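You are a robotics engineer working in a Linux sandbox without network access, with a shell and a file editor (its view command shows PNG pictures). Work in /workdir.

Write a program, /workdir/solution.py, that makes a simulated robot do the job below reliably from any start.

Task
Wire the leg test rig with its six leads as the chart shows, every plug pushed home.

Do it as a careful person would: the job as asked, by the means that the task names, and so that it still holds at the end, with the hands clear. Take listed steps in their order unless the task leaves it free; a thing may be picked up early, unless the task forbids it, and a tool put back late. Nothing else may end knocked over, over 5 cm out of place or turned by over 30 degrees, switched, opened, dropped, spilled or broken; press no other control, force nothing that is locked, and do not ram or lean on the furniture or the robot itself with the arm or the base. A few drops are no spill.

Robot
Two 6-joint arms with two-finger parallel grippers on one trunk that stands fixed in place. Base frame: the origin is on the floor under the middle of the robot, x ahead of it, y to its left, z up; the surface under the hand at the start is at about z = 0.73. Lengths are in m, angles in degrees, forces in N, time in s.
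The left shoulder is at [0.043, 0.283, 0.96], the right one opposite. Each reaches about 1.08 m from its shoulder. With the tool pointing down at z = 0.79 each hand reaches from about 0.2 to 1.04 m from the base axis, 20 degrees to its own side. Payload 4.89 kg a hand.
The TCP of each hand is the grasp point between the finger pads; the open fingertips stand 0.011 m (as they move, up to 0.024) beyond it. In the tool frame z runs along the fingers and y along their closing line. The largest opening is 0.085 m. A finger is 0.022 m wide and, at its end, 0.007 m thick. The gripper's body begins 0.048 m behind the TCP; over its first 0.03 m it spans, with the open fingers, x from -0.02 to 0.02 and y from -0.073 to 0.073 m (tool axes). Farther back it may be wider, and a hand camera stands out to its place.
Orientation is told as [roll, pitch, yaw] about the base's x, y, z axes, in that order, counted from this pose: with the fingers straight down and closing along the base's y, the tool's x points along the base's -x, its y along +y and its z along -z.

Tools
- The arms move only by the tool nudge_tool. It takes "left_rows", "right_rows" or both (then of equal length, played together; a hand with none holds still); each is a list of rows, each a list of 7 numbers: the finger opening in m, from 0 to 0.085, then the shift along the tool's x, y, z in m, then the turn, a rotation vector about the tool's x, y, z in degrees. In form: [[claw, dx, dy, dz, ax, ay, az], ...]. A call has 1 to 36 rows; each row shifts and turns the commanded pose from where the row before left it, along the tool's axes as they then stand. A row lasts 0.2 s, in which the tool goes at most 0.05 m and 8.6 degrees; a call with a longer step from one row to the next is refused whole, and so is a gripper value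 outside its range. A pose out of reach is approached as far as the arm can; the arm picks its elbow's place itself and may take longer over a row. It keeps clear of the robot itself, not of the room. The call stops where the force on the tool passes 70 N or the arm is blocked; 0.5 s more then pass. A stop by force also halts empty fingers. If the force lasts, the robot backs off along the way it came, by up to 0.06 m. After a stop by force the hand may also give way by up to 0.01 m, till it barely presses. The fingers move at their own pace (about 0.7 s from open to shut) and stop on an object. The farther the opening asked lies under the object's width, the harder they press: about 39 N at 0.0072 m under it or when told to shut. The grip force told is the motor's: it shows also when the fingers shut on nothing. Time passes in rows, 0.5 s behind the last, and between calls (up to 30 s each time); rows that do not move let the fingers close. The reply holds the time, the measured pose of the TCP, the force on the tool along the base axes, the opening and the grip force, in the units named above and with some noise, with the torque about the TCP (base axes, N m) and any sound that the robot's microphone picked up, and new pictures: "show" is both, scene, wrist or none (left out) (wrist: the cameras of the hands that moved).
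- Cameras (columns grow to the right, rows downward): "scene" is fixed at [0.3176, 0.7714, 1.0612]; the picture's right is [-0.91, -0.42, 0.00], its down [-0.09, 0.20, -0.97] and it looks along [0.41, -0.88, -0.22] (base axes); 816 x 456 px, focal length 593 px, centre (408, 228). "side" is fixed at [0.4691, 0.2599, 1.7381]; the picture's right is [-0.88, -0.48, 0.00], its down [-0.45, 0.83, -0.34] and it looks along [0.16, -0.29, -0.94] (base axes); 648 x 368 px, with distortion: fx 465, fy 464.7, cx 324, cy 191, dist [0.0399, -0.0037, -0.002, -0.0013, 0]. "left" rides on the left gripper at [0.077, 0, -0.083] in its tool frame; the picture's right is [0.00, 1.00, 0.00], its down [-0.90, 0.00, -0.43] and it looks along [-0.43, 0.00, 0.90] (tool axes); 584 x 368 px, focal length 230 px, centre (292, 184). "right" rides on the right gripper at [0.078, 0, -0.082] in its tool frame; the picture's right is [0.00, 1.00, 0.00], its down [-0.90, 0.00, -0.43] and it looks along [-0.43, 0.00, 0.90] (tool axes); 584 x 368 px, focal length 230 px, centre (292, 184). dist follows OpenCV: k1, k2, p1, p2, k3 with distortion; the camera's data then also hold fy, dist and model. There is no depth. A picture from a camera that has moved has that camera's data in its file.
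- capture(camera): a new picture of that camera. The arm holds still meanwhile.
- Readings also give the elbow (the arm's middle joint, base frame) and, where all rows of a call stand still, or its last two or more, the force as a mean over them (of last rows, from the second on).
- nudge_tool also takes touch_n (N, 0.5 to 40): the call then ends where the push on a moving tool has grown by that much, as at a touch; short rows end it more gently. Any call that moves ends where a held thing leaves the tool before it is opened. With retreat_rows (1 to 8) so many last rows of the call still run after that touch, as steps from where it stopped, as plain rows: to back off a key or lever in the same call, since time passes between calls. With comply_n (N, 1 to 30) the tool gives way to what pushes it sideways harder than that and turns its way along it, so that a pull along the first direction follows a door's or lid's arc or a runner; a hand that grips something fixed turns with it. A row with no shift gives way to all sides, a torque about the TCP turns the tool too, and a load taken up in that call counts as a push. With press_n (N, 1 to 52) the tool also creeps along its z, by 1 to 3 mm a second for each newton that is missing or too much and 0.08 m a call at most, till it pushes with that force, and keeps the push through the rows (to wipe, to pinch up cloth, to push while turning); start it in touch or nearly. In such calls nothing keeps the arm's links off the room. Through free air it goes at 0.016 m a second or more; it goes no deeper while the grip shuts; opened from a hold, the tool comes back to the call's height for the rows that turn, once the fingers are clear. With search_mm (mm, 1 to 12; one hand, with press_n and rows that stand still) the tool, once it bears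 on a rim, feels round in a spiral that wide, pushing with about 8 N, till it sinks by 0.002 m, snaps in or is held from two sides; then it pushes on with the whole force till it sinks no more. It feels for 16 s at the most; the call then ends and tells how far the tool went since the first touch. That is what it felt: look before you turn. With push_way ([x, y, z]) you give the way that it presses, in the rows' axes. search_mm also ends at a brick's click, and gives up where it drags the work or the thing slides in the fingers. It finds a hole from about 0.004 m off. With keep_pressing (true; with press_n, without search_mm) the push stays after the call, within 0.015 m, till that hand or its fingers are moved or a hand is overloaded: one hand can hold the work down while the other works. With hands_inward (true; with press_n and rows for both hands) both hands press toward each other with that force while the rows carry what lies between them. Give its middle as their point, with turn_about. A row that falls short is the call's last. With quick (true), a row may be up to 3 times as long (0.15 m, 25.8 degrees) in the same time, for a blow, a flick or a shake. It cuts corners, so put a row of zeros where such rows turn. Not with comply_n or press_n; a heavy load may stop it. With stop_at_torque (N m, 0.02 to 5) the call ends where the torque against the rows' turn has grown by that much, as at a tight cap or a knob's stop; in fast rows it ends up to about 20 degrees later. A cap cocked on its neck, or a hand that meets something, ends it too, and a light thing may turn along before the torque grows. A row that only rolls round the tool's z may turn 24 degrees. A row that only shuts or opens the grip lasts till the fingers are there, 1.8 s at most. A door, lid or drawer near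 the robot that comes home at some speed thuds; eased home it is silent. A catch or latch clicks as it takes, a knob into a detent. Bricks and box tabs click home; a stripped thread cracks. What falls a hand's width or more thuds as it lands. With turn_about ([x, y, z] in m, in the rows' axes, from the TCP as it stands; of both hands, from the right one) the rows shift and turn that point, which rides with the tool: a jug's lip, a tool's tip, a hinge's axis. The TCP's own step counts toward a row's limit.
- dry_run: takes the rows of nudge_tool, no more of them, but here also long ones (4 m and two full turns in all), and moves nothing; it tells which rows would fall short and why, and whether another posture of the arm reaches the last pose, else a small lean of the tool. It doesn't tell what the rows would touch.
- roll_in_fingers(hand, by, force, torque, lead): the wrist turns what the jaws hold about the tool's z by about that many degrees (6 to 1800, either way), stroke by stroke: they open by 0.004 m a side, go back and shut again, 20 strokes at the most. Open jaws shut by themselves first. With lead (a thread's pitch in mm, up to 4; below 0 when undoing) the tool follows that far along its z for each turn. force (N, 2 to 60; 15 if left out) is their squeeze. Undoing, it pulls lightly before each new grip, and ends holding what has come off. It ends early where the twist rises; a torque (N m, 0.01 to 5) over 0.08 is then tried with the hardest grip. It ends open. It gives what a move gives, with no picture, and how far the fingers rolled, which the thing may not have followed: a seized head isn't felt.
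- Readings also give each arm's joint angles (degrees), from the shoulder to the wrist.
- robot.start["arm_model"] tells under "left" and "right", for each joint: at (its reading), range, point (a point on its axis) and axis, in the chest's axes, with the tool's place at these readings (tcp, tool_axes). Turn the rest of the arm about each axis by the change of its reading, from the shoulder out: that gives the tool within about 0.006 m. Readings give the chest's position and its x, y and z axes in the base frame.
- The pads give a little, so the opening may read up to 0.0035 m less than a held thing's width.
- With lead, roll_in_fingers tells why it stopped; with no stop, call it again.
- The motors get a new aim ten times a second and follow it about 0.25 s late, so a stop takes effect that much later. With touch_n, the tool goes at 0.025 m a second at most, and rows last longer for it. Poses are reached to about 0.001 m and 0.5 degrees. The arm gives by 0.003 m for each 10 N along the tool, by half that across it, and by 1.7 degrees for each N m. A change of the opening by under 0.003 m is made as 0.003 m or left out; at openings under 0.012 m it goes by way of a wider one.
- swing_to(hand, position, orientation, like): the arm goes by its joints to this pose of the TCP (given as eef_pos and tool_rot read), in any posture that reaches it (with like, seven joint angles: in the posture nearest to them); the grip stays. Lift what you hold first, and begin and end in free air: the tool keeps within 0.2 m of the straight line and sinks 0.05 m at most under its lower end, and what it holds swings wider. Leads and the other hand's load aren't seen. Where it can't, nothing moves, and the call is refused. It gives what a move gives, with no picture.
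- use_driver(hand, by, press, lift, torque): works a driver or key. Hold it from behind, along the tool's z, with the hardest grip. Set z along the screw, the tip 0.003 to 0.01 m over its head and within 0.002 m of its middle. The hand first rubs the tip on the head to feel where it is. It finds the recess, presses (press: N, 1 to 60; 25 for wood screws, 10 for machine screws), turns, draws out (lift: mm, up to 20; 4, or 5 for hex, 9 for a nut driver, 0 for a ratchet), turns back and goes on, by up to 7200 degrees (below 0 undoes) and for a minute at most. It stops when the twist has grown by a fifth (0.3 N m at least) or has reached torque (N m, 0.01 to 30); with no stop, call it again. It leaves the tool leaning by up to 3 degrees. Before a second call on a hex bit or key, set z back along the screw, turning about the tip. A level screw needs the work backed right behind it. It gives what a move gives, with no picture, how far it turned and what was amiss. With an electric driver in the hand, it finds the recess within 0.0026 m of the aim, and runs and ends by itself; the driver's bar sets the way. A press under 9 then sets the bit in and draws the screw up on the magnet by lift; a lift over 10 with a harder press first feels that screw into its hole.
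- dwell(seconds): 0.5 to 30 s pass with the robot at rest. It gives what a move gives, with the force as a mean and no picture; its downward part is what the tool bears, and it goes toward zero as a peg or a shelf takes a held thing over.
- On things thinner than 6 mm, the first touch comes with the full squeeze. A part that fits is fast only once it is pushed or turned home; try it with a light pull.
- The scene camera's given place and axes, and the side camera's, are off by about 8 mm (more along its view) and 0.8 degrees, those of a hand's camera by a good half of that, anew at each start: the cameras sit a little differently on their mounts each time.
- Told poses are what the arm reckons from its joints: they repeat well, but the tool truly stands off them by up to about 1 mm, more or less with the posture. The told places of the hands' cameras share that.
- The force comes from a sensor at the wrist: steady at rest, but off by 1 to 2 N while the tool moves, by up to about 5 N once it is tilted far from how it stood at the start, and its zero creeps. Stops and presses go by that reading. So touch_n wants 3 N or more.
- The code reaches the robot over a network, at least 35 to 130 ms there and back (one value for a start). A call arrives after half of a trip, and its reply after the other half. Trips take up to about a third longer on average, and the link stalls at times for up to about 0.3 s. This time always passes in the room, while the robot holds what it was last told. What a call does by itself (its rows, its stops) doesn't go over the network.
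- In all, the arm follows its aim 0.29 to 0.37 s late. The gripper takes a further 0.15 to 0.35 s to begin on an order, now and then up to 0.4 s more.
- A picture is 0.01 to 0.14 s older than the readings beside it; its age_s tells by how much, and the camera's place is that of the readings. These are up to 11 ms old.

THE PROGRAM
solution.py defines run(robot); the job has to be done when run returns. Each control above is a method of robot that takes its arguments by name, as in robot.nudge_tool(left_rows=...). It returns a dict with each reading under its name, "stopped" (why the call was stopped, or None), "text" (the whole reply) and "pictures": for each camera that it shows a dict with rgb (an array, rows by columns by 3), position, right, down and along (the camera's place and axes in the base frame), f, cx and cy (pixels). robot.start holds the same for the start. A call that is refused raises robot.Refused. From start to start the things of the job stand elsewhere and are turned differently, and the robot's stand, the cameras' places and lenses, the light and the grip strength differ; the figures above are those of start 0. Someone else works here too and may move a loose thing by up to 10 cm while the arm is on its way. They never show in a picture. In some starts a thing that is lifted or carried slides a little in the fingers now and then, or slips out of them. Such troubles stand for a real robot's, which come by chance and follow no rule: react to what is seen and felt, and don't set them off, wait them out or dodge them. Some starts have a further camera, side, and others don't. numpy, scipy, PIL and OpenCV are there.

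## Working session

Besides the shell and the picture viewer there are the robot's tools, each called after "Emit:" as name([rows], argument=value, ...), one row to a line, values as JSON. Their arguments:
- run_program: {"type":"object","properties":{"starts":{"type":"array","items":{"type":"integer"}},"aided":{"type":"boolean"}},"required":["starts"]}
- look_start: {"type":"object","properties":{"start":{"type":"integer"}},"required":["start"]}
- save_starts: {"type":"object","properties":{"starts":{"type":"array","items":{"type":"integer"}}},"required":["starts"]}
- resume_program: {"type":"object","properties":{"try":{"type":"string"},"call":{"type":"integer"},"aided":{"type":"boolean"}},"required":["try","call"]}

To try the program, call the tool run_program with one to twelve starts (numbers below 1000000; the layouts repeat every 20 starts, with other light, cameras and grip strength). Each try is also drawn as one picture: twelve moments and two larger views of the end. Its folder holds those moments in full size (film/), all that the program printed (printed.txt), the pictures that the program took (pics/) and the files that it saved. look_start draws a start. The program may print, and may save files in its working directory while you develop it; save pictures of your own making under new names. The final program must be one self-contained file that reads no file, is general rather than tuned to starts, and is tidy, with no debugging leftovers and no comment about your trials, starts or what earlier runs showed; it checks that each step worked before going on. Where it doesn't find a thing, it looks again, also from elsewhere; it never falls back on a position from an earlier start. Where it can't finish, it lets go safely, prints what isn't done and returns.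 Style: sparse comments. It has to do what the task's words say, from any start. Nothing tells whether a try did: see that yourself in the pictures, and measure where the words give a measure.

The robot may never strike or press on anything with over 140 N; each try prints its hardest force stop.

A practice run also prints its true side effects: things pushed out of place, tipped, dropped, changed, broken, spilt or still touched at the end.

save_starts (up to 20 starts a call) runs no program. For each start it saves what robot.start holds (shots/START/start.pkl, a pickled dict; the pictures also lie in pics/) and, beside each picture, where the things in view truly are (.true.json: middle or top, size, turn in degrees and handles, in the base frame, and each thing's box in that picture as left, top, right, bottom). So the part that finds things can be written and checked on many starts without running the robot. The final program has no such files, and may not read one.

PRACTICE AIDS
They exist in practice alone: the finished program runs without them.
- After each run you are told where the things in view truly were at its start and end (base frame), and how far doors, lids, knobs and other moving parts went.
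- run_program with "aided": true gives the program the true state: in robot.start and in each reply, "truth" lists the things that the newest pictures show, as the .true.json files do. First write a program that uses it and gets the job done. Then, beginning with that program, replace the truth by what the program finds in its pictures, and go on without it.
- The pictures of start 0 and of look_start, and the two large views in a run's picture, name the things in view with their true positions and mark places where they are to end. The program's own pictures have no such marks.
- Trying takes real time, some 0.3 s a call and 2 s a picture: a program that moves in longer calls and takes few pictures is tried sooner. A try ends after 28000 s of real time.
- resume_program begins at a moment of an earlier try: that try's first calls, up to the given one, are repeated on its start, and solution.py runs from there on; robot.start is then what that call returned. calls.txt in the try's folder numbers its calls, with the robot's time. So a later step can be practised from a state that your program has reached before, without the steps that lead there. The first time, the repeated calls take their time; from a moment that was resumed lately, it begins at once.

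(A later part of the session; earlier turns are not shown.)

```bash
cd /workdir && ls && wc -l src/*.py solution.py && cat summ.py
```

```text
ba0.py
base.py
build.py
dev.py
ds.py
ed.py
mont.py
pics
pv.py
runs
sc.py
seated.npy
shots
sol.py
solution.py
src
src_009
src_011
start0
summ.py
t1.py
t10.py
t11.py
t12.py
t13.py
t14.py
t2.py
t3.py
t4.py
t5.py
t6.py
t7.py
t8.py
t9.py
v
   106 src/10_base.py
    65 src/20_view.py
    91 src/30_arm.py
   161 src/40_rig.py
    91 src/50_plug.py
   255 src/55_scene.py
   254 src/60_plan.py
   191 src/70_hand.py
   105 src/80_run.py
    13 src/collect.py
    58 src/logger.py
  1395 solution.py
  2785 total
import sys,glob,re
for d in sorted(glob.glob('runs/'+sys.argv[1]+'*'),key=lambda s:int(s.split('start')[1])):
    L=open(d+'/out.txt').read().splitlines()
    last=[l for l in L if ' scene ' in l][-1]
    depths=[float(x) for x in re.findall(r'\(\d+, (-?[\d.]+)\)',last)]
    print('==',d,'moves',sum(' MOVE ' in l or ' MEND ' in l for l in L),'seated',len(depths),'depth',min(depths),max(depths),'clicked',len(eval(last.split('clicked')[1])), 'stage2+',sum('push2' in l for l in L)-12)
    for l in L:
        w=l.split()
        bad=(w[2] not in('scene','MOVE','hover','down','gap','held','carry','slid','socket','ready','push1','push2')
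          or w[2]=='MOVE' and ('-> None' in l or float(re.search(r'\] ([\d.]+) \[',l.split('->')[1]).group(1))>2)
          or w[2]=='hover' and (float(w[3])<0.55 or max(abs(float(x)) for x in re.findall(r'-?\d+\.\d*',l.split('[')[1]))>2.5)
          or w[2] in('down','push1','push2') and w[3]=='True' or w[2]=='carry' and w[3]!='None'
          or w[2]=='gap' and not(.012<float(w[3])<.017) or w[2]=='held' and float(w[3])<0.45
          or w[2]=='slid' and (float(w[3])<0.4 or float(w[4])>2.8) or w[2]=='socket' and float(w[3])<0.75
          or w[2]=='scene' and w[3]!='12')
        if bad: print('  ',re.sub(r' +',' ',l.replace('the force on the tool changed by as much as was asked; the commanded pose now lies on the row\'s line, as far along as the tool got','touch'))[:int(sys.argv[2]) if len(sys.argv)>2 else 130])
```

```bash
cd /workdir && cat src/70_hand.py src/80_run.py
```

```text
HOVER, CARRY = 0.115, 0.063


def drawn_back(hand, z):
    """The tool's pose, moved along its own axis to a height."""
    return shifted(hand, hand[:3, 2] * (z - hand[2, 3]) / hand[2, 2])


def flattened(pose):
    """A plug that lies nearly flat on the table lies quite flat."""
    if abs(pose[2, 0]) < 0.07 and pose[2, 3] < 0.0087:
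        return frame((*pose[:2, 3], THICK / 2), heading(pose))
    return pose


def descend(arm, hand):
    """Brings the open fingers down round something and shuts them, unless they meet a thing on the way."""
    hand = hand @ frame((0, -arm.offset, 0))
    arm.move(drawn_back(hand, HOVER), drawn_back(hand, hand[2, 3] + 0.03))
    reply = arm.move(hand, touch_n=5)
    print('  down', reply['stopped'] is not None, ((arm.pose - hand)[:3, 3] * 1000).round(1), arm.force.round(1))
    if norm(arm.pose[:3, 3] - hand[:3, 3]) > 0.003:
        return False
    arm.claw = 0
    arm.move()
    return True


def let_go(arm, opening):
    arm.claw = opening
    arm.move()
    arm.move(drawn_back(arm.aimed, max(HOVER, arm.aimed[2, 3])))


def tow(arm, start, end):
    """Grips a cable and draws it over the table."""
    arm.claw = CABLE_OPENING
    if descend(arm, start) and arm.gap > 0.0008:
        reply = arm.move(shifted(start, (0, 0, TOW_HEIGHT)), end, touch_n=5)
        print('  towed', reply['stopped'] is not None, arm.gap, arm.force.round(1))
    print('  tow gap', arm.gap)
    let_go(arm, CABLE_OPENING)


class Grip:
    """One plug in one hand, from taking it to letting it go."""

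    def __init__(self, arm, plug, grip):
        self.arm, self.plug, self.colour, self.grip = arm, plug, plug.colour, grip
        self.opening = WIDE[plug.colour] + GRIPS[grip, 2]
        self.held = self.seen = None

    @property
    def holding(self):
        return abs(self.arm.gap - WIDE[self.colour]) < 0.0013

    @property
    def pose(self):
        return self.arm.pose @ self.held

    def move(self, *poses, **options):
        return self.arm.move(*(pose @ inverse(self.held) for pose in poses), **options)

    def take(self):
        """Looks whether the plug is still there and shuts the fingers on it."""
        arm, pose = self.arm, self.plug.pose
        arm.claw = self.opening
        view = arm.look(drawn_back(grip_poses(pose)[self.grip], HOVER))
        if self.plug.socket is None:
            pose, match = fit_plug(self.colour, flattened(pose), [view], (0.003, 0.003, 0.0003, 0.01, 0.01, 0.1))
            print('  hover', round(match, 2), ((pose - self.plug.pose)[:3, 3] * 1000).round(1))
            if match < 0.55 * self.plug.match or norm(pose[:3, 3] - self.plug.place) > 0.006:
                return False
            pose = flattened(pose)
        else:
            pose = frame((pose[0, 3], *SOCKETS[self.plug.socket, 1:]))
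        if descend(arm, grip_poses(pose)[self.grip]):
            view = arm.look()
            print('  gap', arm.gap, arm.force.round(1))
            if self.holding:
                self.find_in_hand(view, pose)
                return True
        let_go(arm, self.opening)
        return False

    def find_in_hand(self, view, pose):
        # The fingers have centred the plug and set it square; its place along them is open.
        local = inverse(view.hand) @ pose
        self.held = frame((local[0, 3], self.arm.offset, local[2, 3]),
                          pitch=np.degrees(np.arctan2(-local[2, 0], local[0, 0])))
        pose, match = fit_plug(self.colour, view.hand @ self.held, [view], (0.002, 0.001, 0.0001, 0.002, 0.002, 0.002))
        print('  held', round(match, 2), ((inverse(view.hand @ self.held) @ pose)[:3, 3] * 1000).round(1))
        self.held = self.held @ frame(((inverse(view.hand @ self.held) @ pose)[0, 3], 0, 0))
        self.seen = self.sight(view, self.held)[0]

    def sight(self, view, guess):
        pose, match = fit_plug(self.colour, view.hand @ guess, [view], (0.0015, 0.001, 0.0015, 0.003, 0.06, 0.003))
        local = inverse(view.hand) @ pose
        if match > 0.45:
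            self.arm.offsets.append(local[1, 3])
            self.held[1, 3] = self.arm.offset
        return local, match

    def has_slid(self, view):
        now, match = self.sight(view, self.seen)
        points = plug_parts(self.colour)[0]
        before, after = (view.project(apply(view.hand @ held, points)) for held in (self.seen, now))
        print('  slid', round(match, 2), abs(after - before)[:, 1].max().round(1), ((inverse(self.seen) @ now)[:3, 3] * 1000).round(1),
              'y', (now[1, 3] * 1000).round(2), round(self.arm.offset * 1000, 2))
        return match < 0.3 or abs(after - before)[:, 1].max() > 3.5

    def has_hooked(self, view):
        """Whether a cable of another colour lies across the front of the plug."""
        over = lattice(np.linspace(0.008, BODY / 2 + PIN[self.colour], 12), (-0.003, 0, 0.003), (0.004, 0.007))
        uv = view.project(apply(view.hand @ self.held, over)[None])
        shares = [(sample(view.colours[c], uv) > 0.6).mean() for c in range(4) if c != self.colour]
        print('  hooked', round(max(shares), 2))
        return max(shares) > 0.08

    def slide_back(self, by):
        here = self.arm.aimed @ self.held
        if by > 0:
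            reply = self.move(shifted(here, frame(yaw=heading(here))[:3, :3] @ (-by, 0, 0.001)), touch_n=6)
            print('  slide', round(by, 3), reply['stopped'] is not None)

    def carry(self, goal):
        """Lifts the plug over all else to a pose; stops if its cable pulls or the plug is lost."""
        here = self.arm.aimed @ self.held
        if here[0, 3] > -0.03 and here[2, 3] > 0.03:
            self.move(shifted(here, (-0.036 - here[0, 3], 0, 0)), step=0.003, touch_n=25)
        start = self.arm.aimed
        lifted = drawn_back(start, start[2, 3] + max(CARRY - (start @ self.held)[2, 3], 0)) @ self.held
        clear = shifted(lifted, (min(0, -0.04 - lifted[0, 3]), 0, 0))
        reply = self.move(lifted, clear, shifted(goal, (0, 0, CARRY - goal[2, 3])), goal, touch_n=6.5)
        print('  carry', reply['stopped'], self.arm.gap, self.arm.force.round(1))
        return not reply['stopped'] and self.holding

    def put_down(self, goal):
        """Lays the plug on the table, or on what lies there, and lets go; tells whether it got to the goal."""
        arrived = self.holding and self.carry(shifted(goal, (0, 0, 0.02)))
        if self.holding:
            here = self.arm.aimed
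            lowest = 0.0015 + finger_reach(THICK) * -here[2, 2] + 0.011 * abs(here[2, 0])
            self.arm.move(shifted(here, (0, 0, lowest - here[2, 3])), touch_n=4)
        let_go(self.arm, self.opening)
        return arrived

    def socket_shift(self, view, k):
        """How far the socket, seen between the fingers, lies to the side of where it is expected."""
        pin = lattice((0, BODY / 2 + PIN[self.colour]), (-0.006, 0.006), (-0.004, 0.004))
        parts = [apply(view.hand, p) for p in gripper_parts(view.gap)[:2]] + [apply(view.hand @ self.held, pin)]
        score = socket_match(view, k, 0.003, view.cover(parts))
        shift, match = (np.zeros(3), 0) if score is None else peak(score)
        print('  socket', round(match, 2), (shift * 1000).round(2))
        return shift[1] if match > 0.7 else 0

    def insert(self, k):
        """Takes the plug to a socket and feels its pin in; gives the pose at which it would be home."""
        home, pin = seat(self.colour, k).pose, PIN[self.colour]
        eye = apply(inverse(self.held), (0.077, 0, -0.083))
        if not self.carry(shifted(home, (-pin - 0.002 - 0.01 * (0.027 - eye[0]) / eye[2], 0, 0))):
            return None
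        view = self.arm.look()
        if not self.holding or self.has_slid(view) or self.has_hooked(view):
            return None
        side = self.socket_shift(view, k)
        for dy, dz in ((0, 0), (0.0012, 0), (-0.0012, 0), (0, 0.002), (0, -0.002)):
            aim = shifted(home, (0, side + dy, dz))
            ready = shifted(aim, (-pin - 0.004, 0, 0))
            self.move(ready)
            print('  ready', ((ready - self.pose)[:3, 3] * 1000).round(2), self.arm.force.round(1))
            reply = self.move(shifted(aim, (-0.003, 0, 0)), step=0.0015, touch_n=10)
            print('  push1', reply['stopped'] is not None, ((aim - self.pose)[:3, 3] * 1000).round(1), self.arm.force.round(1))
            if not self.holding:
                return None
            if not reply['stopped'] or aim[0, 3] - self.pose[0, 3] < max(pin - 0.0035, 0.0075):
                return aim
            self.move(ready)
        return None

    def push_home(self, home):
        """Pushes ever harder until the plug clicks or is all the way in, and lets go."""
        arm, clicks = self.arm, self.arm.clicks
        for beyond in (0.0035, 0.006, 0.0085):
            reply = self.move(shifted(home, (beyond, 0, 0)), step=0.0012, rest=1, touch_n=32)
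            print('  push2', reply['stopped'] is not None, reply.get('heard'), ((home - self.pose)[:3, 3] * 1000).round(1), arm.force.round(1))
            if arm.clicks > clicks or reply['stopped'] or self.pose[0, 3] > home[0, 3] - 0.0004:
                break
        arm.move(shifted(arm.pose, (0.001, 0, 0)))
        let_go(arm, self.opening)
        print('  click', arm.clicks - clicks)
PARKED = {'left': tool((-0.2, 0.12, 0.22)), 'right': tool((-0.2, -0.76, 0.22))}
PARTNER = dict(CHART) | {b: a for a, b in CHART}
MOST_MOVES = 45


class Wiring:
    """Looks, makes the one move that is due, and looks again."""

    def __init__(self, arms):
        self.arms = arms
        self.plugs, self.failures, self.pushes = [], [], Counter()

    def is_home(self, plug):
        # A small gap that stays after a further push is the picture's error.
        return -BODY / 2 - plug.place[0] < np.interp(self.pushes[plug.socket], (1, 3), (0.0007, 0.0022))

    def open_pairs(self):
        home = [p for p in self.plugs if p.socket is not None and self.is_home(p)]
        joined = {(p.socket, p.mate.socket) for p in home if p.mate in home}
        return [pair for pair in CHART if pair not in joined]

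    def misplaced(self):
        """The plugs in sockets that keep a lead from joining one pair of the chart."""
        seated = {p.socket: p for p in self.plugs if p.socket is not None and p.mate}
        return [p for k, p in seated.items()
                if p.mate.socket not in (None, PARTNER[k]) or seated.get(PARTNER[k], p.mate) is not p.mate]

    def arm_for(self, plug):
        arm, idle = self.arms[::-1] if plug.colour == YELLOW else self.arms
        move({idle: [PARKED[idle.side]], arm: [tool((-0.1, MIDDLE[arm.side], 0.17))]})
        return arm

    def mend(self, planner, plug, pull):
        """Takes a plug in its socket anew, to push it home or to pull it out."""
        print('MEND', COLOURS[plug.colour], plug.socket, pull, GRIPS[planner.grip(plug)[0]], round(planner.grip(plug)[1], 1))
        hold = Grip(self.arm_for(plug), plug, planner.grip(plug)[0])
        if not hold.take():
            self.failures.append(plug.place)
        elif pull:
            hold.put_down(planner.free_place(plug))
        else:
            here = hold.arm.aimed @ hold.held
            hold.push_home(shifted(here, (-BODY / 2 - here[0, 3], 0, 0)))
            self.pushes[plug.socket] += 1

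    def fetch(self, planner, plug, k):
        """Takes a loose plug to its socket or out of the way; tows it where the fingers have no room."""
        arm, (grip, cost) = self.arm_for(plug), planner.grip(plug)
        print('MOVE', COLOURS[plug.colour], plug.place.round(3), round(heading(plug.pose)), '->', k, GRIPS[grip], round(cost, 1),
              ['%s%d:%.1f' % ('RBGY'[p.colour], k, c) for p, k, _, c in planner.rest(frozenset())[1]])
        cost += 2 * BLOCKED * (k is not None and planner.threaded(plug, k))
        if cost > BLOCKED:
            effort, start, end = planner.tow(plug)
            print('  TOW?', round(cost, 1), round(effort, 1), start is not None and (start[:3, 3].round(3), end[:3, 3].round(3)))
            if effort < cost + BLOCKED:
                tow(arm, start, end)
                self.failures.append(start[:3, 3])
                return
        hold = Grip(arm, plug, grip)
        if hold.take():
            hold.slide_back(planner.overhang(plug))
            home = None if k is None else hold.insert(k)
            if home is not None:
                hold.push_home(home)
                self.pushes[k] = 1
                return
            if hold.put_down(planner.free_place(plug)) and k is None:
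                return
        self.failures.append(plug.place)

    def work(self):
        for count in range(MOST_MOVES + 1):
            self.plugs, covers, sure = survey(self.arms, self.plugs)
            print('scene', len(self.plugs), [(p.socket, round((p.place[0] + BODY / 2) * 1000, 1)) for p in self.plugs if p.socket is not None])
            if count == MOST_MOVES or not self.open_pairs():
                return
            planner = Planner(self.plugs, covers, self.failures)
            short = [p for p in self.plugs if p.socket is not None and not self.is_home(p)]
            if sure and self.misplaced():
                self.mend(planner, self.misplaced()[-1], pull=True)
            elif short:
                self.mend(planner, short[0], pull=self.pushes[short[0].socket] >= 3)
            else:
                plug, k = planner.next_move()
                if plug is None:
                    return
                self.fetch(planner, plug, k)


def run(robot):
    arms = Arm(robot, 'left'), Arm(robot, 'right')
    wiring = Wiring(arms)
    try:
        if not (locate_rig(arms) and calibrate(arms)):
            print('Not done: the rig and its sockets were not found; no lead is wired.')
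            return
        wiring.work()
        move({arm: [PARKED[arm.side]] for arm in arms})
    except robot.Refused as refusal:
        print(f'A move was refused: {refusal}')
        for arm in arms:
            arm.aim = arm.measured
            let_go(arm, max(arm.claw, 0.03))
    for a, b in wiring.open_pairs():
        print(f'Not done: the {COLOURS[SOCKET_COLOUR[a]]} lead from {SOCKET_NAMES[a]} to {SOCKET_NAMES[b]}.')
```

```bash
cd /workdir && cat src/10_base.py src/20_view.py src/30_arm.py src/40_rig.py
```

```text
"""Wires the leg test rig.

All planning is done in the rig's frame: the origin lies on the table under the
battery's socket, x points into the rig, y to its left and z up.
"""
import itertools
from collections import Counter
from functools import cache, cached_property

import cv2
import numpy as np
from scipy import ndimage
from scipy.optimize import least_squares
from scipy.spatial import cKDTree
from scipy.spatial.transform import Rotation

TABLE_Z = 0.73
RED, BLUE, GREEN, YELLOW = range(4)
COLOURS = ('red', 'blue', 'green', 'yellow')

SOCKET_NAMES = ('BATTERY OUT', 'FOOT OUT', 'TILT OUT', 'POWER', 'FOOT', 'TILT', 'BUS',
                'HIP IN', 'HIP OUT', 'KNEE IN', 'KNEE OUT', 'ANKLE IN')
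SOCKETS = np.array([(0, -s / 1000, 0.042) for s in
                    (0, 70, 135, 205, 255, 305, 355, 425, 475, 540, 590, 665)])
SOCKET_COLOUR = (RED, BLUE, GREEN) * 2 + (YELLOW,) * 6
CHART = ((0, 3), (1, 4), (2, 5), (6, 7), (8, 9), (10, 11))
BOXES = ((-0.03, 0.03), (-0.095, -0.045), (-0.16, -0.11), (-0.385, -0.175),
         (-0.5, -0.4), (-0.615, -0.515), (-0.7, -0.63))
BOARD_TOP, BOX_TOP = 0.012, 0.072
RIG_LEFT, RIG_RIGHT = 0.031, -0.701

FINGERS_DOWN = np.diag([-1.0, 1.0, -1.0])


def frame(xyz=(0, 0, 0), yaw=0.0, pitch=0.0, roll=0.0):
    T = np.eye(4)
    T[:3, :3] = Rotation.from_euler('xyz', [roll, pitch, yaw], degrees=True).as_matrix()
    T[:3, 3] = xyz
    return T


def tool(xyz=(0, 0, 0), yaw=0.0, pitch=0.0, roll=0.0):
    T = frame(xyz, yaw, pitch, roll)
    T[:3, :3] = T[:3, :3] @ FINGERS_DOWN
    return T


def twist(v):
    T = np.eye(4)
    T[:3, :3] = Rotation.from_rotvec(v[3:6]).as_matrix()
    T[:3, 3] = v[:3]
    return T


def shifted(T, by):
    T = T.copy()
    T[:3, 3] += by
    return T


def apply(T, points):
    return np.asarray(points) @ T[:3, :3].T + T[:3, 3]


inverse = np.linalg.inv
norm = np.linalg.norm


def lattice(*axes):
    return np.stack(np.meshgrid(*axes, indexing='ij'), -1).reshape(-1, len(axes))


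def sample(image, uv, smooth=cv2.INTER_LINEAR):
    """Reads an image at a 2-d array of (column, row) places; zero outside."""
    return cv2.remap(image, np.ascontiguousarray(uv, np.float32), None, smooth)


def box_corners(box):
    return lattice((0, 0.062), box, (BOARD_TOP, BOX_TOP))


def finger_reach(gap):
    return np.sqrt(0.0575 ** 2 - (gap / 2 - 0.0055) ** 2) - 0.033


def gripper_parts(gap):
    """Corners of the gripper's convex parts in the tool frame."""
    y, z = gap / 2, finger_reach(gap)
    knuckle, heel = (y + 0.0077, z - 0.0445), (y + 0.0257, z - 0.051)
    crank = (0.0552 + 0.08 * gap, -0.0635 - 0.28 * gap)

    def link(a, b, radius=0.007):
        return [(p[0] + radius * np.cos(t), p[1] + radius * np.sin(t))
                for p in (a, b) for t in np.arange(8) * np.pi / 4]

    outlines = [(0.011, [(y, z), (y + 0.0075, z), (y + 0.0135, z - 0.02),
                         (y + 0.0135, z - 0.0375), (y, z - 0.0375)]),
                (0.0135, link(knuckle, heel)),
                (0.0135, link(heel, crank)),
                (0.0135, link(crank, (0.0306, -0.0835))),
                (0.0195, link(knuckle, (0.0132, -0.0775)))]
    parts = [np.array([(x, side * v, w) for x in (-half, half) for v, w in outline])
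             for half, outline in outlines for side in (1, -1)]
    parts.append(np.concatenate([lattice((-0.02, 0.02), (-0.03, 0.03), (-0.062,)),
                                 lattice((-0.03, 0.03), (-0.042, 0.042), (-0.08,))]))
    return parts
def colour_strengths(rgb, free):
    """How strongly each pixel shows each lead colour: from 0 (grey) to 1, and as plain chroma."""
    image = cv2.GaussianBlur(rgb.astype(np.float32), (0, 0), 0.5)
    plain = image[free][::7]
    plain = plain[(plain.max(1) < 245) & (plain.min(1) > 12)]
    if len(plain) > 100:
        image /= np.median(plain / plain.mean(1, keepdims=True), axis=0)
    r, g, b = np.moveaxis(image, -1, 0)
    chroma = np.stack([(r - np.maximum(g, b)) / 0.72, (b - (r + g) / 2) / 0.58,
                       (g - (r + b) / 2) / 0.62, ((r + g) / 2 - b) / 0.75])
    strengths = chroma / (image.max(2) + 6)
    hue = cv2.cvtColor(image, cv2.COLOR_RGB2HSV)[..., 0]
    for c, (middle, width) in enumerate(((0, 22), (220, 35), (130, 45), (48, 24))):
        strengths[c] *= abs((hue - middle + 180) % 360 - 180) < width
    return np.clip(strengths, 0, 1), np.maximum(chroma, 0)


class View:
    """A picture of a hand's camera."""

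    def __init__(self, arm, picture):
        self.arm, self.rgb = arm, picture['rgb']
        self.told = np.eye(4)
        self.told[:3] = np.stack([picture[k] for k in ('right', 'down', 'along', 'position')], 1)
        self.f, self.centre = picture['f'], np.array([picture['cx'], picture['cy']])
        self.size = np.array(self.rgb.shape[1::-1])
        self.hand, self.gap = arm.pose, arm.gap
        self.refresh()
        self.free = self.cover([apply(self.hand, p) for p in gripper_parts(self.gap)], 3) == 0
        self.colours, self.chroma = colour_strengths(self.rgb, self.free)

    def refresh(self):
        self.camera = inverse(self.arm.rig) @ self.told @ twist(self.arm.mount)
        self.to_camera = inverse(self.camera)

    def project(self, points, to_camera=None):
        p = apply(self.to_camera if to_camera is None else to_camera, points)
        return self.centre + self.f * p[..., :2] / np.maximum(p[..., 2:], 0.005)

    def cover(self, parts, margin=0):
        mask = np.zeros(self.rgb.shape[:2], np.uint8)
        for part in parts:
            if apply(self.to_camera, part)[:, 2].max() > 0.005:
                hull = cv2.convexHull(np.round(self.project(part) * 4).astype(np.int32))
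                cv2.fillConvexPoly(mask, hull, 1, shift=2)
        return cv2.dilate(mask, np.ones((2 * margin + 1,) * 2, np.uint8))

    @cached_property
    def leads(self):
        """For each colour, where a lead shows and where one could show."""
        free = self.free
        if self.gap < 0.02:
            free = free | (self.cover([apply(self.hand, lattice((-0.03, 0.03), (-0.012, 0.012), (0, 0.03)))]) > 0)
        shown, known = self.colours.copy(), np.stack([free] * 4).astype(np.float32)
        board = self.cover([lattice((-0.005, 0.07), (y, y + 0.1), (0, BOARD_TOP))
                            for y in np.arange(RIG_RIGHT - 0.035, RIG_LEFT, 0.1)], 1) > 0
        shown[YELLOW, board] = np.clip((shown[YELLOW, board] - 0.55) / 0.4, 0, 1)
        others = [np.delete(shown, c, 0).max(0) for c in range(4)]
        rig = self.cover([box_corners(box) for box in BOXES], 2)
        for c in range(4):
            hidden = cv2.dilate(np.uint8(others[c] > 0.4) & ~rig, np.ones((3, 3), np.uint8))
            known[c] *= (hidden == 0) | (shown[c] > 0.5)
            if c != YELLOW:
                known[c] *= 1 - self.cover([box_corners(BOXES[c])], 2)
        return shown, known
class Arm:
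    def __init__(self, robot, side):
        self.robot, self.side = robot, side
        self.rig = frame((0, 0, TABLE_Z))
        self.mount = np.zeros(6)
        self.sightings, self.offsets, self.clicks = [], [0.0], 0
        self.read(robot.start)
        self.aim, self.claw = self.measured, min(self.gap, 0.085)

    def read(self, reply):
        roll, pitch, yaw = reply[self.side + '_tool_rot']
        self.measured = tool(reply[self.side + '_eef_pos'], yaw, pitch, roll)
        self.gap = reply[self.side + '_finger_gap']
        self.base_force = np.array(reply[self.side + '_wrist_force'])
        self.clicks += 'snap' in str(reply.get('heard'))

    @property
    def pose(self):
        return inverse(self.rig) @ self.measured

    @property
    def aimed(self):
        return inverse(self.rig) @ self.aim

    @property
    def force(self):
        return self.rig[:3, :3].T @ self.base_force

    @property
    def offset(self):
        """How far the middle of the fingers is seen beside the told place of the tool."""
        return np.median(self.offsets)

    def rows(self, way, step):
        """Rows that take the commanded pose through the poses of a way."""
        rows, now = [], self.aim
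        for goal in way:
            goal = self.rig @ goal
            shift = goal[:3, 3] - now[:3, 3]
            turn = Rotation.from_matrix(now[:3, :3].T @ goal[:3, :3]).as_rotvec()
            count = int(max(norm(shift) / step, np.degrees(norm(turn)) / 7.5)) + 1
            for i in range(count):
                axes = now[:3, :3] @ Rotation.from_rotvec(turn * i / count).as_matrix()
                rows.append([self.claw, *(axes.T @ shift / count), *np.degrees(turn / count)])
            now = goal
        return rows

    def follow(self, rows, reply):
        self.read(reply)
        for row in rows:
            self.aim = self.aim @ twist(np.r_[row[1:4], np.radians(row[4:])])
        if reply['stopped']:
            self.aim = self.measured

    def resync(self):
        """In free air, draws the reckoned command toward the measured pose."""
        miss = inverse(self.aim) @ self.measured
        share = 1 if norm(miss[:3, 3]) > 0.003 else 0.4
        self.aim = self.aim @ twist(share * np.r_[miss[:3, 3], Rotation.from_matrix(miss[:3, :3]).as_rotvec()])

    def move(self, *way, **options):
        return move({self: way}, **options)

    def look(self, *way, **options):
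        return look({self: way}, **options)[0]


def move(ways, step=0.04, rest=0, show='none', **options):
    """Moves one or both arms; ends at the first stop and gives the last reply."""
    plans = {arm: arm.rows(way, step) for arm, way in ways.items()}
    count = max(1, max(map(len, plans.values())) + rest)
    for arm, rows in plans.items():
        rows += [[arm.claw] + [0] * 6] * (count - len(rows))
    for first in range(0, count, 36):
        part = {arm: np.array(rows[first:first + 36], float).tolist() for arm, rows in plans.items()}
        reply = next(iter(ways)).robot.nudge_tool(
            **{arm.side + '_rows': rows for arm, rows in part.items()},
            show=show if first + 36 >= count else 'none', **options)
        for arm, rows in part.items():
            arm.follow(rows, reply)
        if reply['stopped']:
            break
    return reply


def look(ways, **options):
    pictures = move(ways, rest=2, show='wrist', **options).get('pictures', {})
    for arm in ways:
        arm.resync()
    return [View(arm, pictures.get(arm.side) or
                 arm.robot.capture(camera=arm.side)['pictures'][arm.side]) for arm in ways]
def find_rig(view):
    """Rough place of the rig in the view's frame, from its three coloured boxes."""
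    probes = []
    for c in (RED, BLUE, GREEN):
        y, half = np.mean(BOXES[c]), np.ptp(BOXES[c]) / 2
        across = y + np.array([-1, 0, 1]) * (half - 0.005)
        inside = np.concatenate([lattice([0], across, [0.018, 0.036]),
                                 lattice([0.03, 0.05], across, [BOX_TOP])])
        outside = np.concatenate([lattice([-0.008], across, [0.004]),
                                  lattice([0.072], across, [BOX_TOP]),
                                  lattice([0.015, 0.045], [y - half - 0.007, y + half + 0.007], [BOX_TOP])])
        probes.append((cv2.GaussianBlur(np.float32(view.colours[c] > 0.4), (0, 0), 1), inside, outside))

    def best(xs, ys, yaws):
        found = []
        places = lattice(xs, ys, [0])
        for yaw in yaws:
            turn = frame(yaw=yaw)
            scores = [np.subtract(*(sample(image, view.project(places[:, None] + apply(turn, p))).mean(1)
                                    for p in (inside, outside))) for image, inside, outside in probes]
            i = np.sum(scores, 0).argmax()
            found.append((np.sum(scores, 0)[i], np.min(scores, 0)[i], *places[i, :2], yaw))
        return max(found)

    *_, x, y, yaw = best(np.arange(0.5, 1.05, 0.007), np.arange(-0.1, 0.65, 0.007), range(-30, 31, 4))
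    near = np.arange(-0.012, 0.0121, 0.0015)
    _, worst, x, y, yaw = best(x + near, y + near, yaw + np.arange(-6, 6.1, 1))
    return frame((x, y, 0), yaw) if worst > 0.45 else None


FACE_PIXEL = 0.0003


def socket_pattern(k):
    half = (0.0095, 0.0075) if k >= 6 else (0.0062, 0.0062)
    u, v = np.meshgrid(*(np.arange(-n, n + 1) * FACE_PIXEL for n in np.int32(np.divide(half, FACE_PIXEL))))
    if k >= 6:
        edge = np.maximum(abs(u) - 0.0063, abs(v) - 0.0045)
    else:
        edge = np.hypot(u, v) - (0.0032 if SOCKET_COLOUR[k] == RED else 0.0022)
    hole, rim = np.float32(edge < 0), np.float32((edge >= 0) & (edge < 0.001))
    return rim - 0.15 * hole if k >= 7 else -hole if k >= 3 else 0.3 * rim - hole


def socket_match(view, k, window, hidden=None):
    """Correlation with a socket's look over shifts (right, down) on the rig's face."""
    pixel = norm(view.camera[:3, 3] - SOCKETS[k]) / view.f
    pattern = cv2.GaussianBlur(socket_pattern(k), (0, 0), 0.6 * pixel / FACE_PIXEL)
    v, u = (np.arange(-n, n + 1) * FACE_PIXEL
            for n in np.array(pattern.shape) // 2 + round(window / FACE_PIXEL))
    u, v = np.meshgrid(u, v)
    uv = view.project(SOCKETS[k] - np.stack([0 * u, u, v], -1))
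    if uv.min() < 0 or (uv > view.size - 1).any():
        return None
    patch = sample(view.rgb.max(2).astype(np.float32), uv, cv2.INTER_CUBIC)
    if hidden is not None:
        hidden = sample(np.float32(hidden), uv) > 0.3
        if hidden.mean() > 0.6:
            return None
        patch[hidden] = np.median(patch[~hidden])
    return cv2.matchTemplate(patch, pattern, cv2.TM_CCOEFF_NORMED)


def peak(score):
    """The best shift on the face and its score; no score where it lies at the window's edge."""
    j, i = np.unravel_index(score.argmax(), score.shape)
    if not (0 < j < score.shape[0] - 1 and 0 < i < score.shape[1] - 1):
        return np.zeros(3), 0
    fine = [(a - c) / (2 * (a - 2 * b + c) - 1e-9) for a, b, c in (score[j, i - 1:i + 2], score[j - 1:j + 2, i])]
    u, v = (np.array([i, j]) + fine - len(score) // 2) * FACE_PIXEL
    return np.array([0, -u, -v]), score[j, i]


def sight_sockets(view, window):
    """Pixel places of the sockets that a view shows, found first as a group."""
    in_sight = sample(np.float32(view.free), view.project(SOCKETS[None]))[0] > 0.9
    in_sight &= norm(SOCKETS - view.camera[:3, 3], axis=1) < 0.37
    matches = {k: m for k in np.flatnonzero(in_sight) if (m := socket_match(view, k, window)) is not None}
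    if len(matches) < 2:
        return []
    slack = np.ones((17, 17), np.uint8)
    together = cv2.GaussianBlur(sum(cv2.dilate(np.maximum(m, 0) ** 2, slack) for m in matches.values()), (0, 0), 4)
    j, i = np.unravel_index(together.argmax(), together.shape)
    near = np.zeros_like(together)
    near[max(j - 12, 0):j + 13, max(i - 12, 0):i + 13] = 1
    found = [(k, *peak(m * near)) for k, m in matches.items()]
    found = [(view, k, view.project(SOCKETS[k] + shift)) for k, shift, score in found if score > 0.68]
    return found if len(found) >= 2 else []


def adjust(arm):
    """Fits the rig's place and the camera's seat on the hand to all sightings of sockets."""
    views = {}
    for view, k, uv in arm.sightings:
        views.setdefault(view, []).append((k, *uv))
    views = {view: np.array(rows) for view, rows in views.items()}
    start = arm.rig
    spread = np.array([0.02, 0.02, 0.0005, 3, 0.005, 0.005, 0.005, 0.008, 0.008, 0.008])

    def misses(x):
        rig, mount = start @ frame(x[:3], x[3]), twist(x[4:])
        return np.concatenate([view.project(SOCKETS[rows[:, 0].astype(int)], inverse(view.told @ mount) @ rig)
                               - rows[:, 1:] for view, rows in views.items()])

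    def cost(x):
        prior = x + np.eye(10)[2] * (start[2, 3] - TABLE_Z)
        miss = misses(x) / 0.4
        return np.r_[(miss / (1 + miss ** 2 / 4) ** 0.3).ravel(), prior / spread]

    x = least_squares(cost, np.r_[np.zeros(4), arm.mount], x_scale=spread).x
    arm.rig, arm.mount = start @ frame(x[:3], x[3]), x[4:]
    for view in views:
        view.refresh()
    return norm(misses(x), axis=1)


# Places of the tool, from the middle of a hand's half of the rig: x, y, z, yaw, pitch.
CALIBRATION_POSES = ((-0.10, 0.0, 0.15, 0, -32), (-0.06, 0.06, 0.115, 0, -30),
                     (-0.06, 0.03, 0.115, -35, -30), (-0.06, -0.03, 0.115, 35, -30),
                     (-0.025, -0.05, 0.125, 0, -5), (-0.04, -0.05, 0.085, 0, -45),
                     (-0.04, 0.05, 0.085, 0, -45))
MIDDLE = {'left': -0.15, 'right': -0.51}


def locate_rig(arms):
    left, right = arms
    for x, y, pitch in ((0.52, 0.22, -32), (0.48, 0.3, -38), (0.55, 0.12, -25), (0.45, 0.2, -25)):
        view = look({left: [tool((x, y, 0.26), pitch=pitch)], right: [tool((x, -0.26, 0.26), pitch=pitch)]})[0]
        found = find_rig(view)
        if found is not None:
            left.rig = right.rig = left.rig @ found
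            return True
    return False


def calibrate(arms):
    left, right = arms
    for attempt in range(3):
        views = {arm: [] for arm in arms}
        for x, y, z, yaw, pitch in CALIBRATION_POSES:
            place = np.array([x - 0.01 * attempt, y + 0.015 * attempt, z])
            for view in look({arm: [tool(place + (0, MIDDLE[arm.side], 0), yaw, pitch)] for arm in arms}):
                arm = view.arm
                if arm is right and not right.sightings:
                    right.rig = left.rig
                view.refresh()
                views[arm].append(view)
                seen = sight_sockets(view, 0.012 if len(arm.sightings) > 8 else 0.022)
                if seen:
                    arm.sightings += seen
                    adjust(arm)
        good = True
        for arm in arms:
            for view in views[arm]:
                view.refresh()
            arm.sightings = [s for view in views[arm] for s in sight_sockets(view, 0.004)]
            close = adjust(arm) < 1.2 if arm.sightings else []
            good &= len({s[0] for s, ok in zip(arm.sightings, close) if ok}) >= 5 and sum(close) >= 16
        if good:
            return True
    return False
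```

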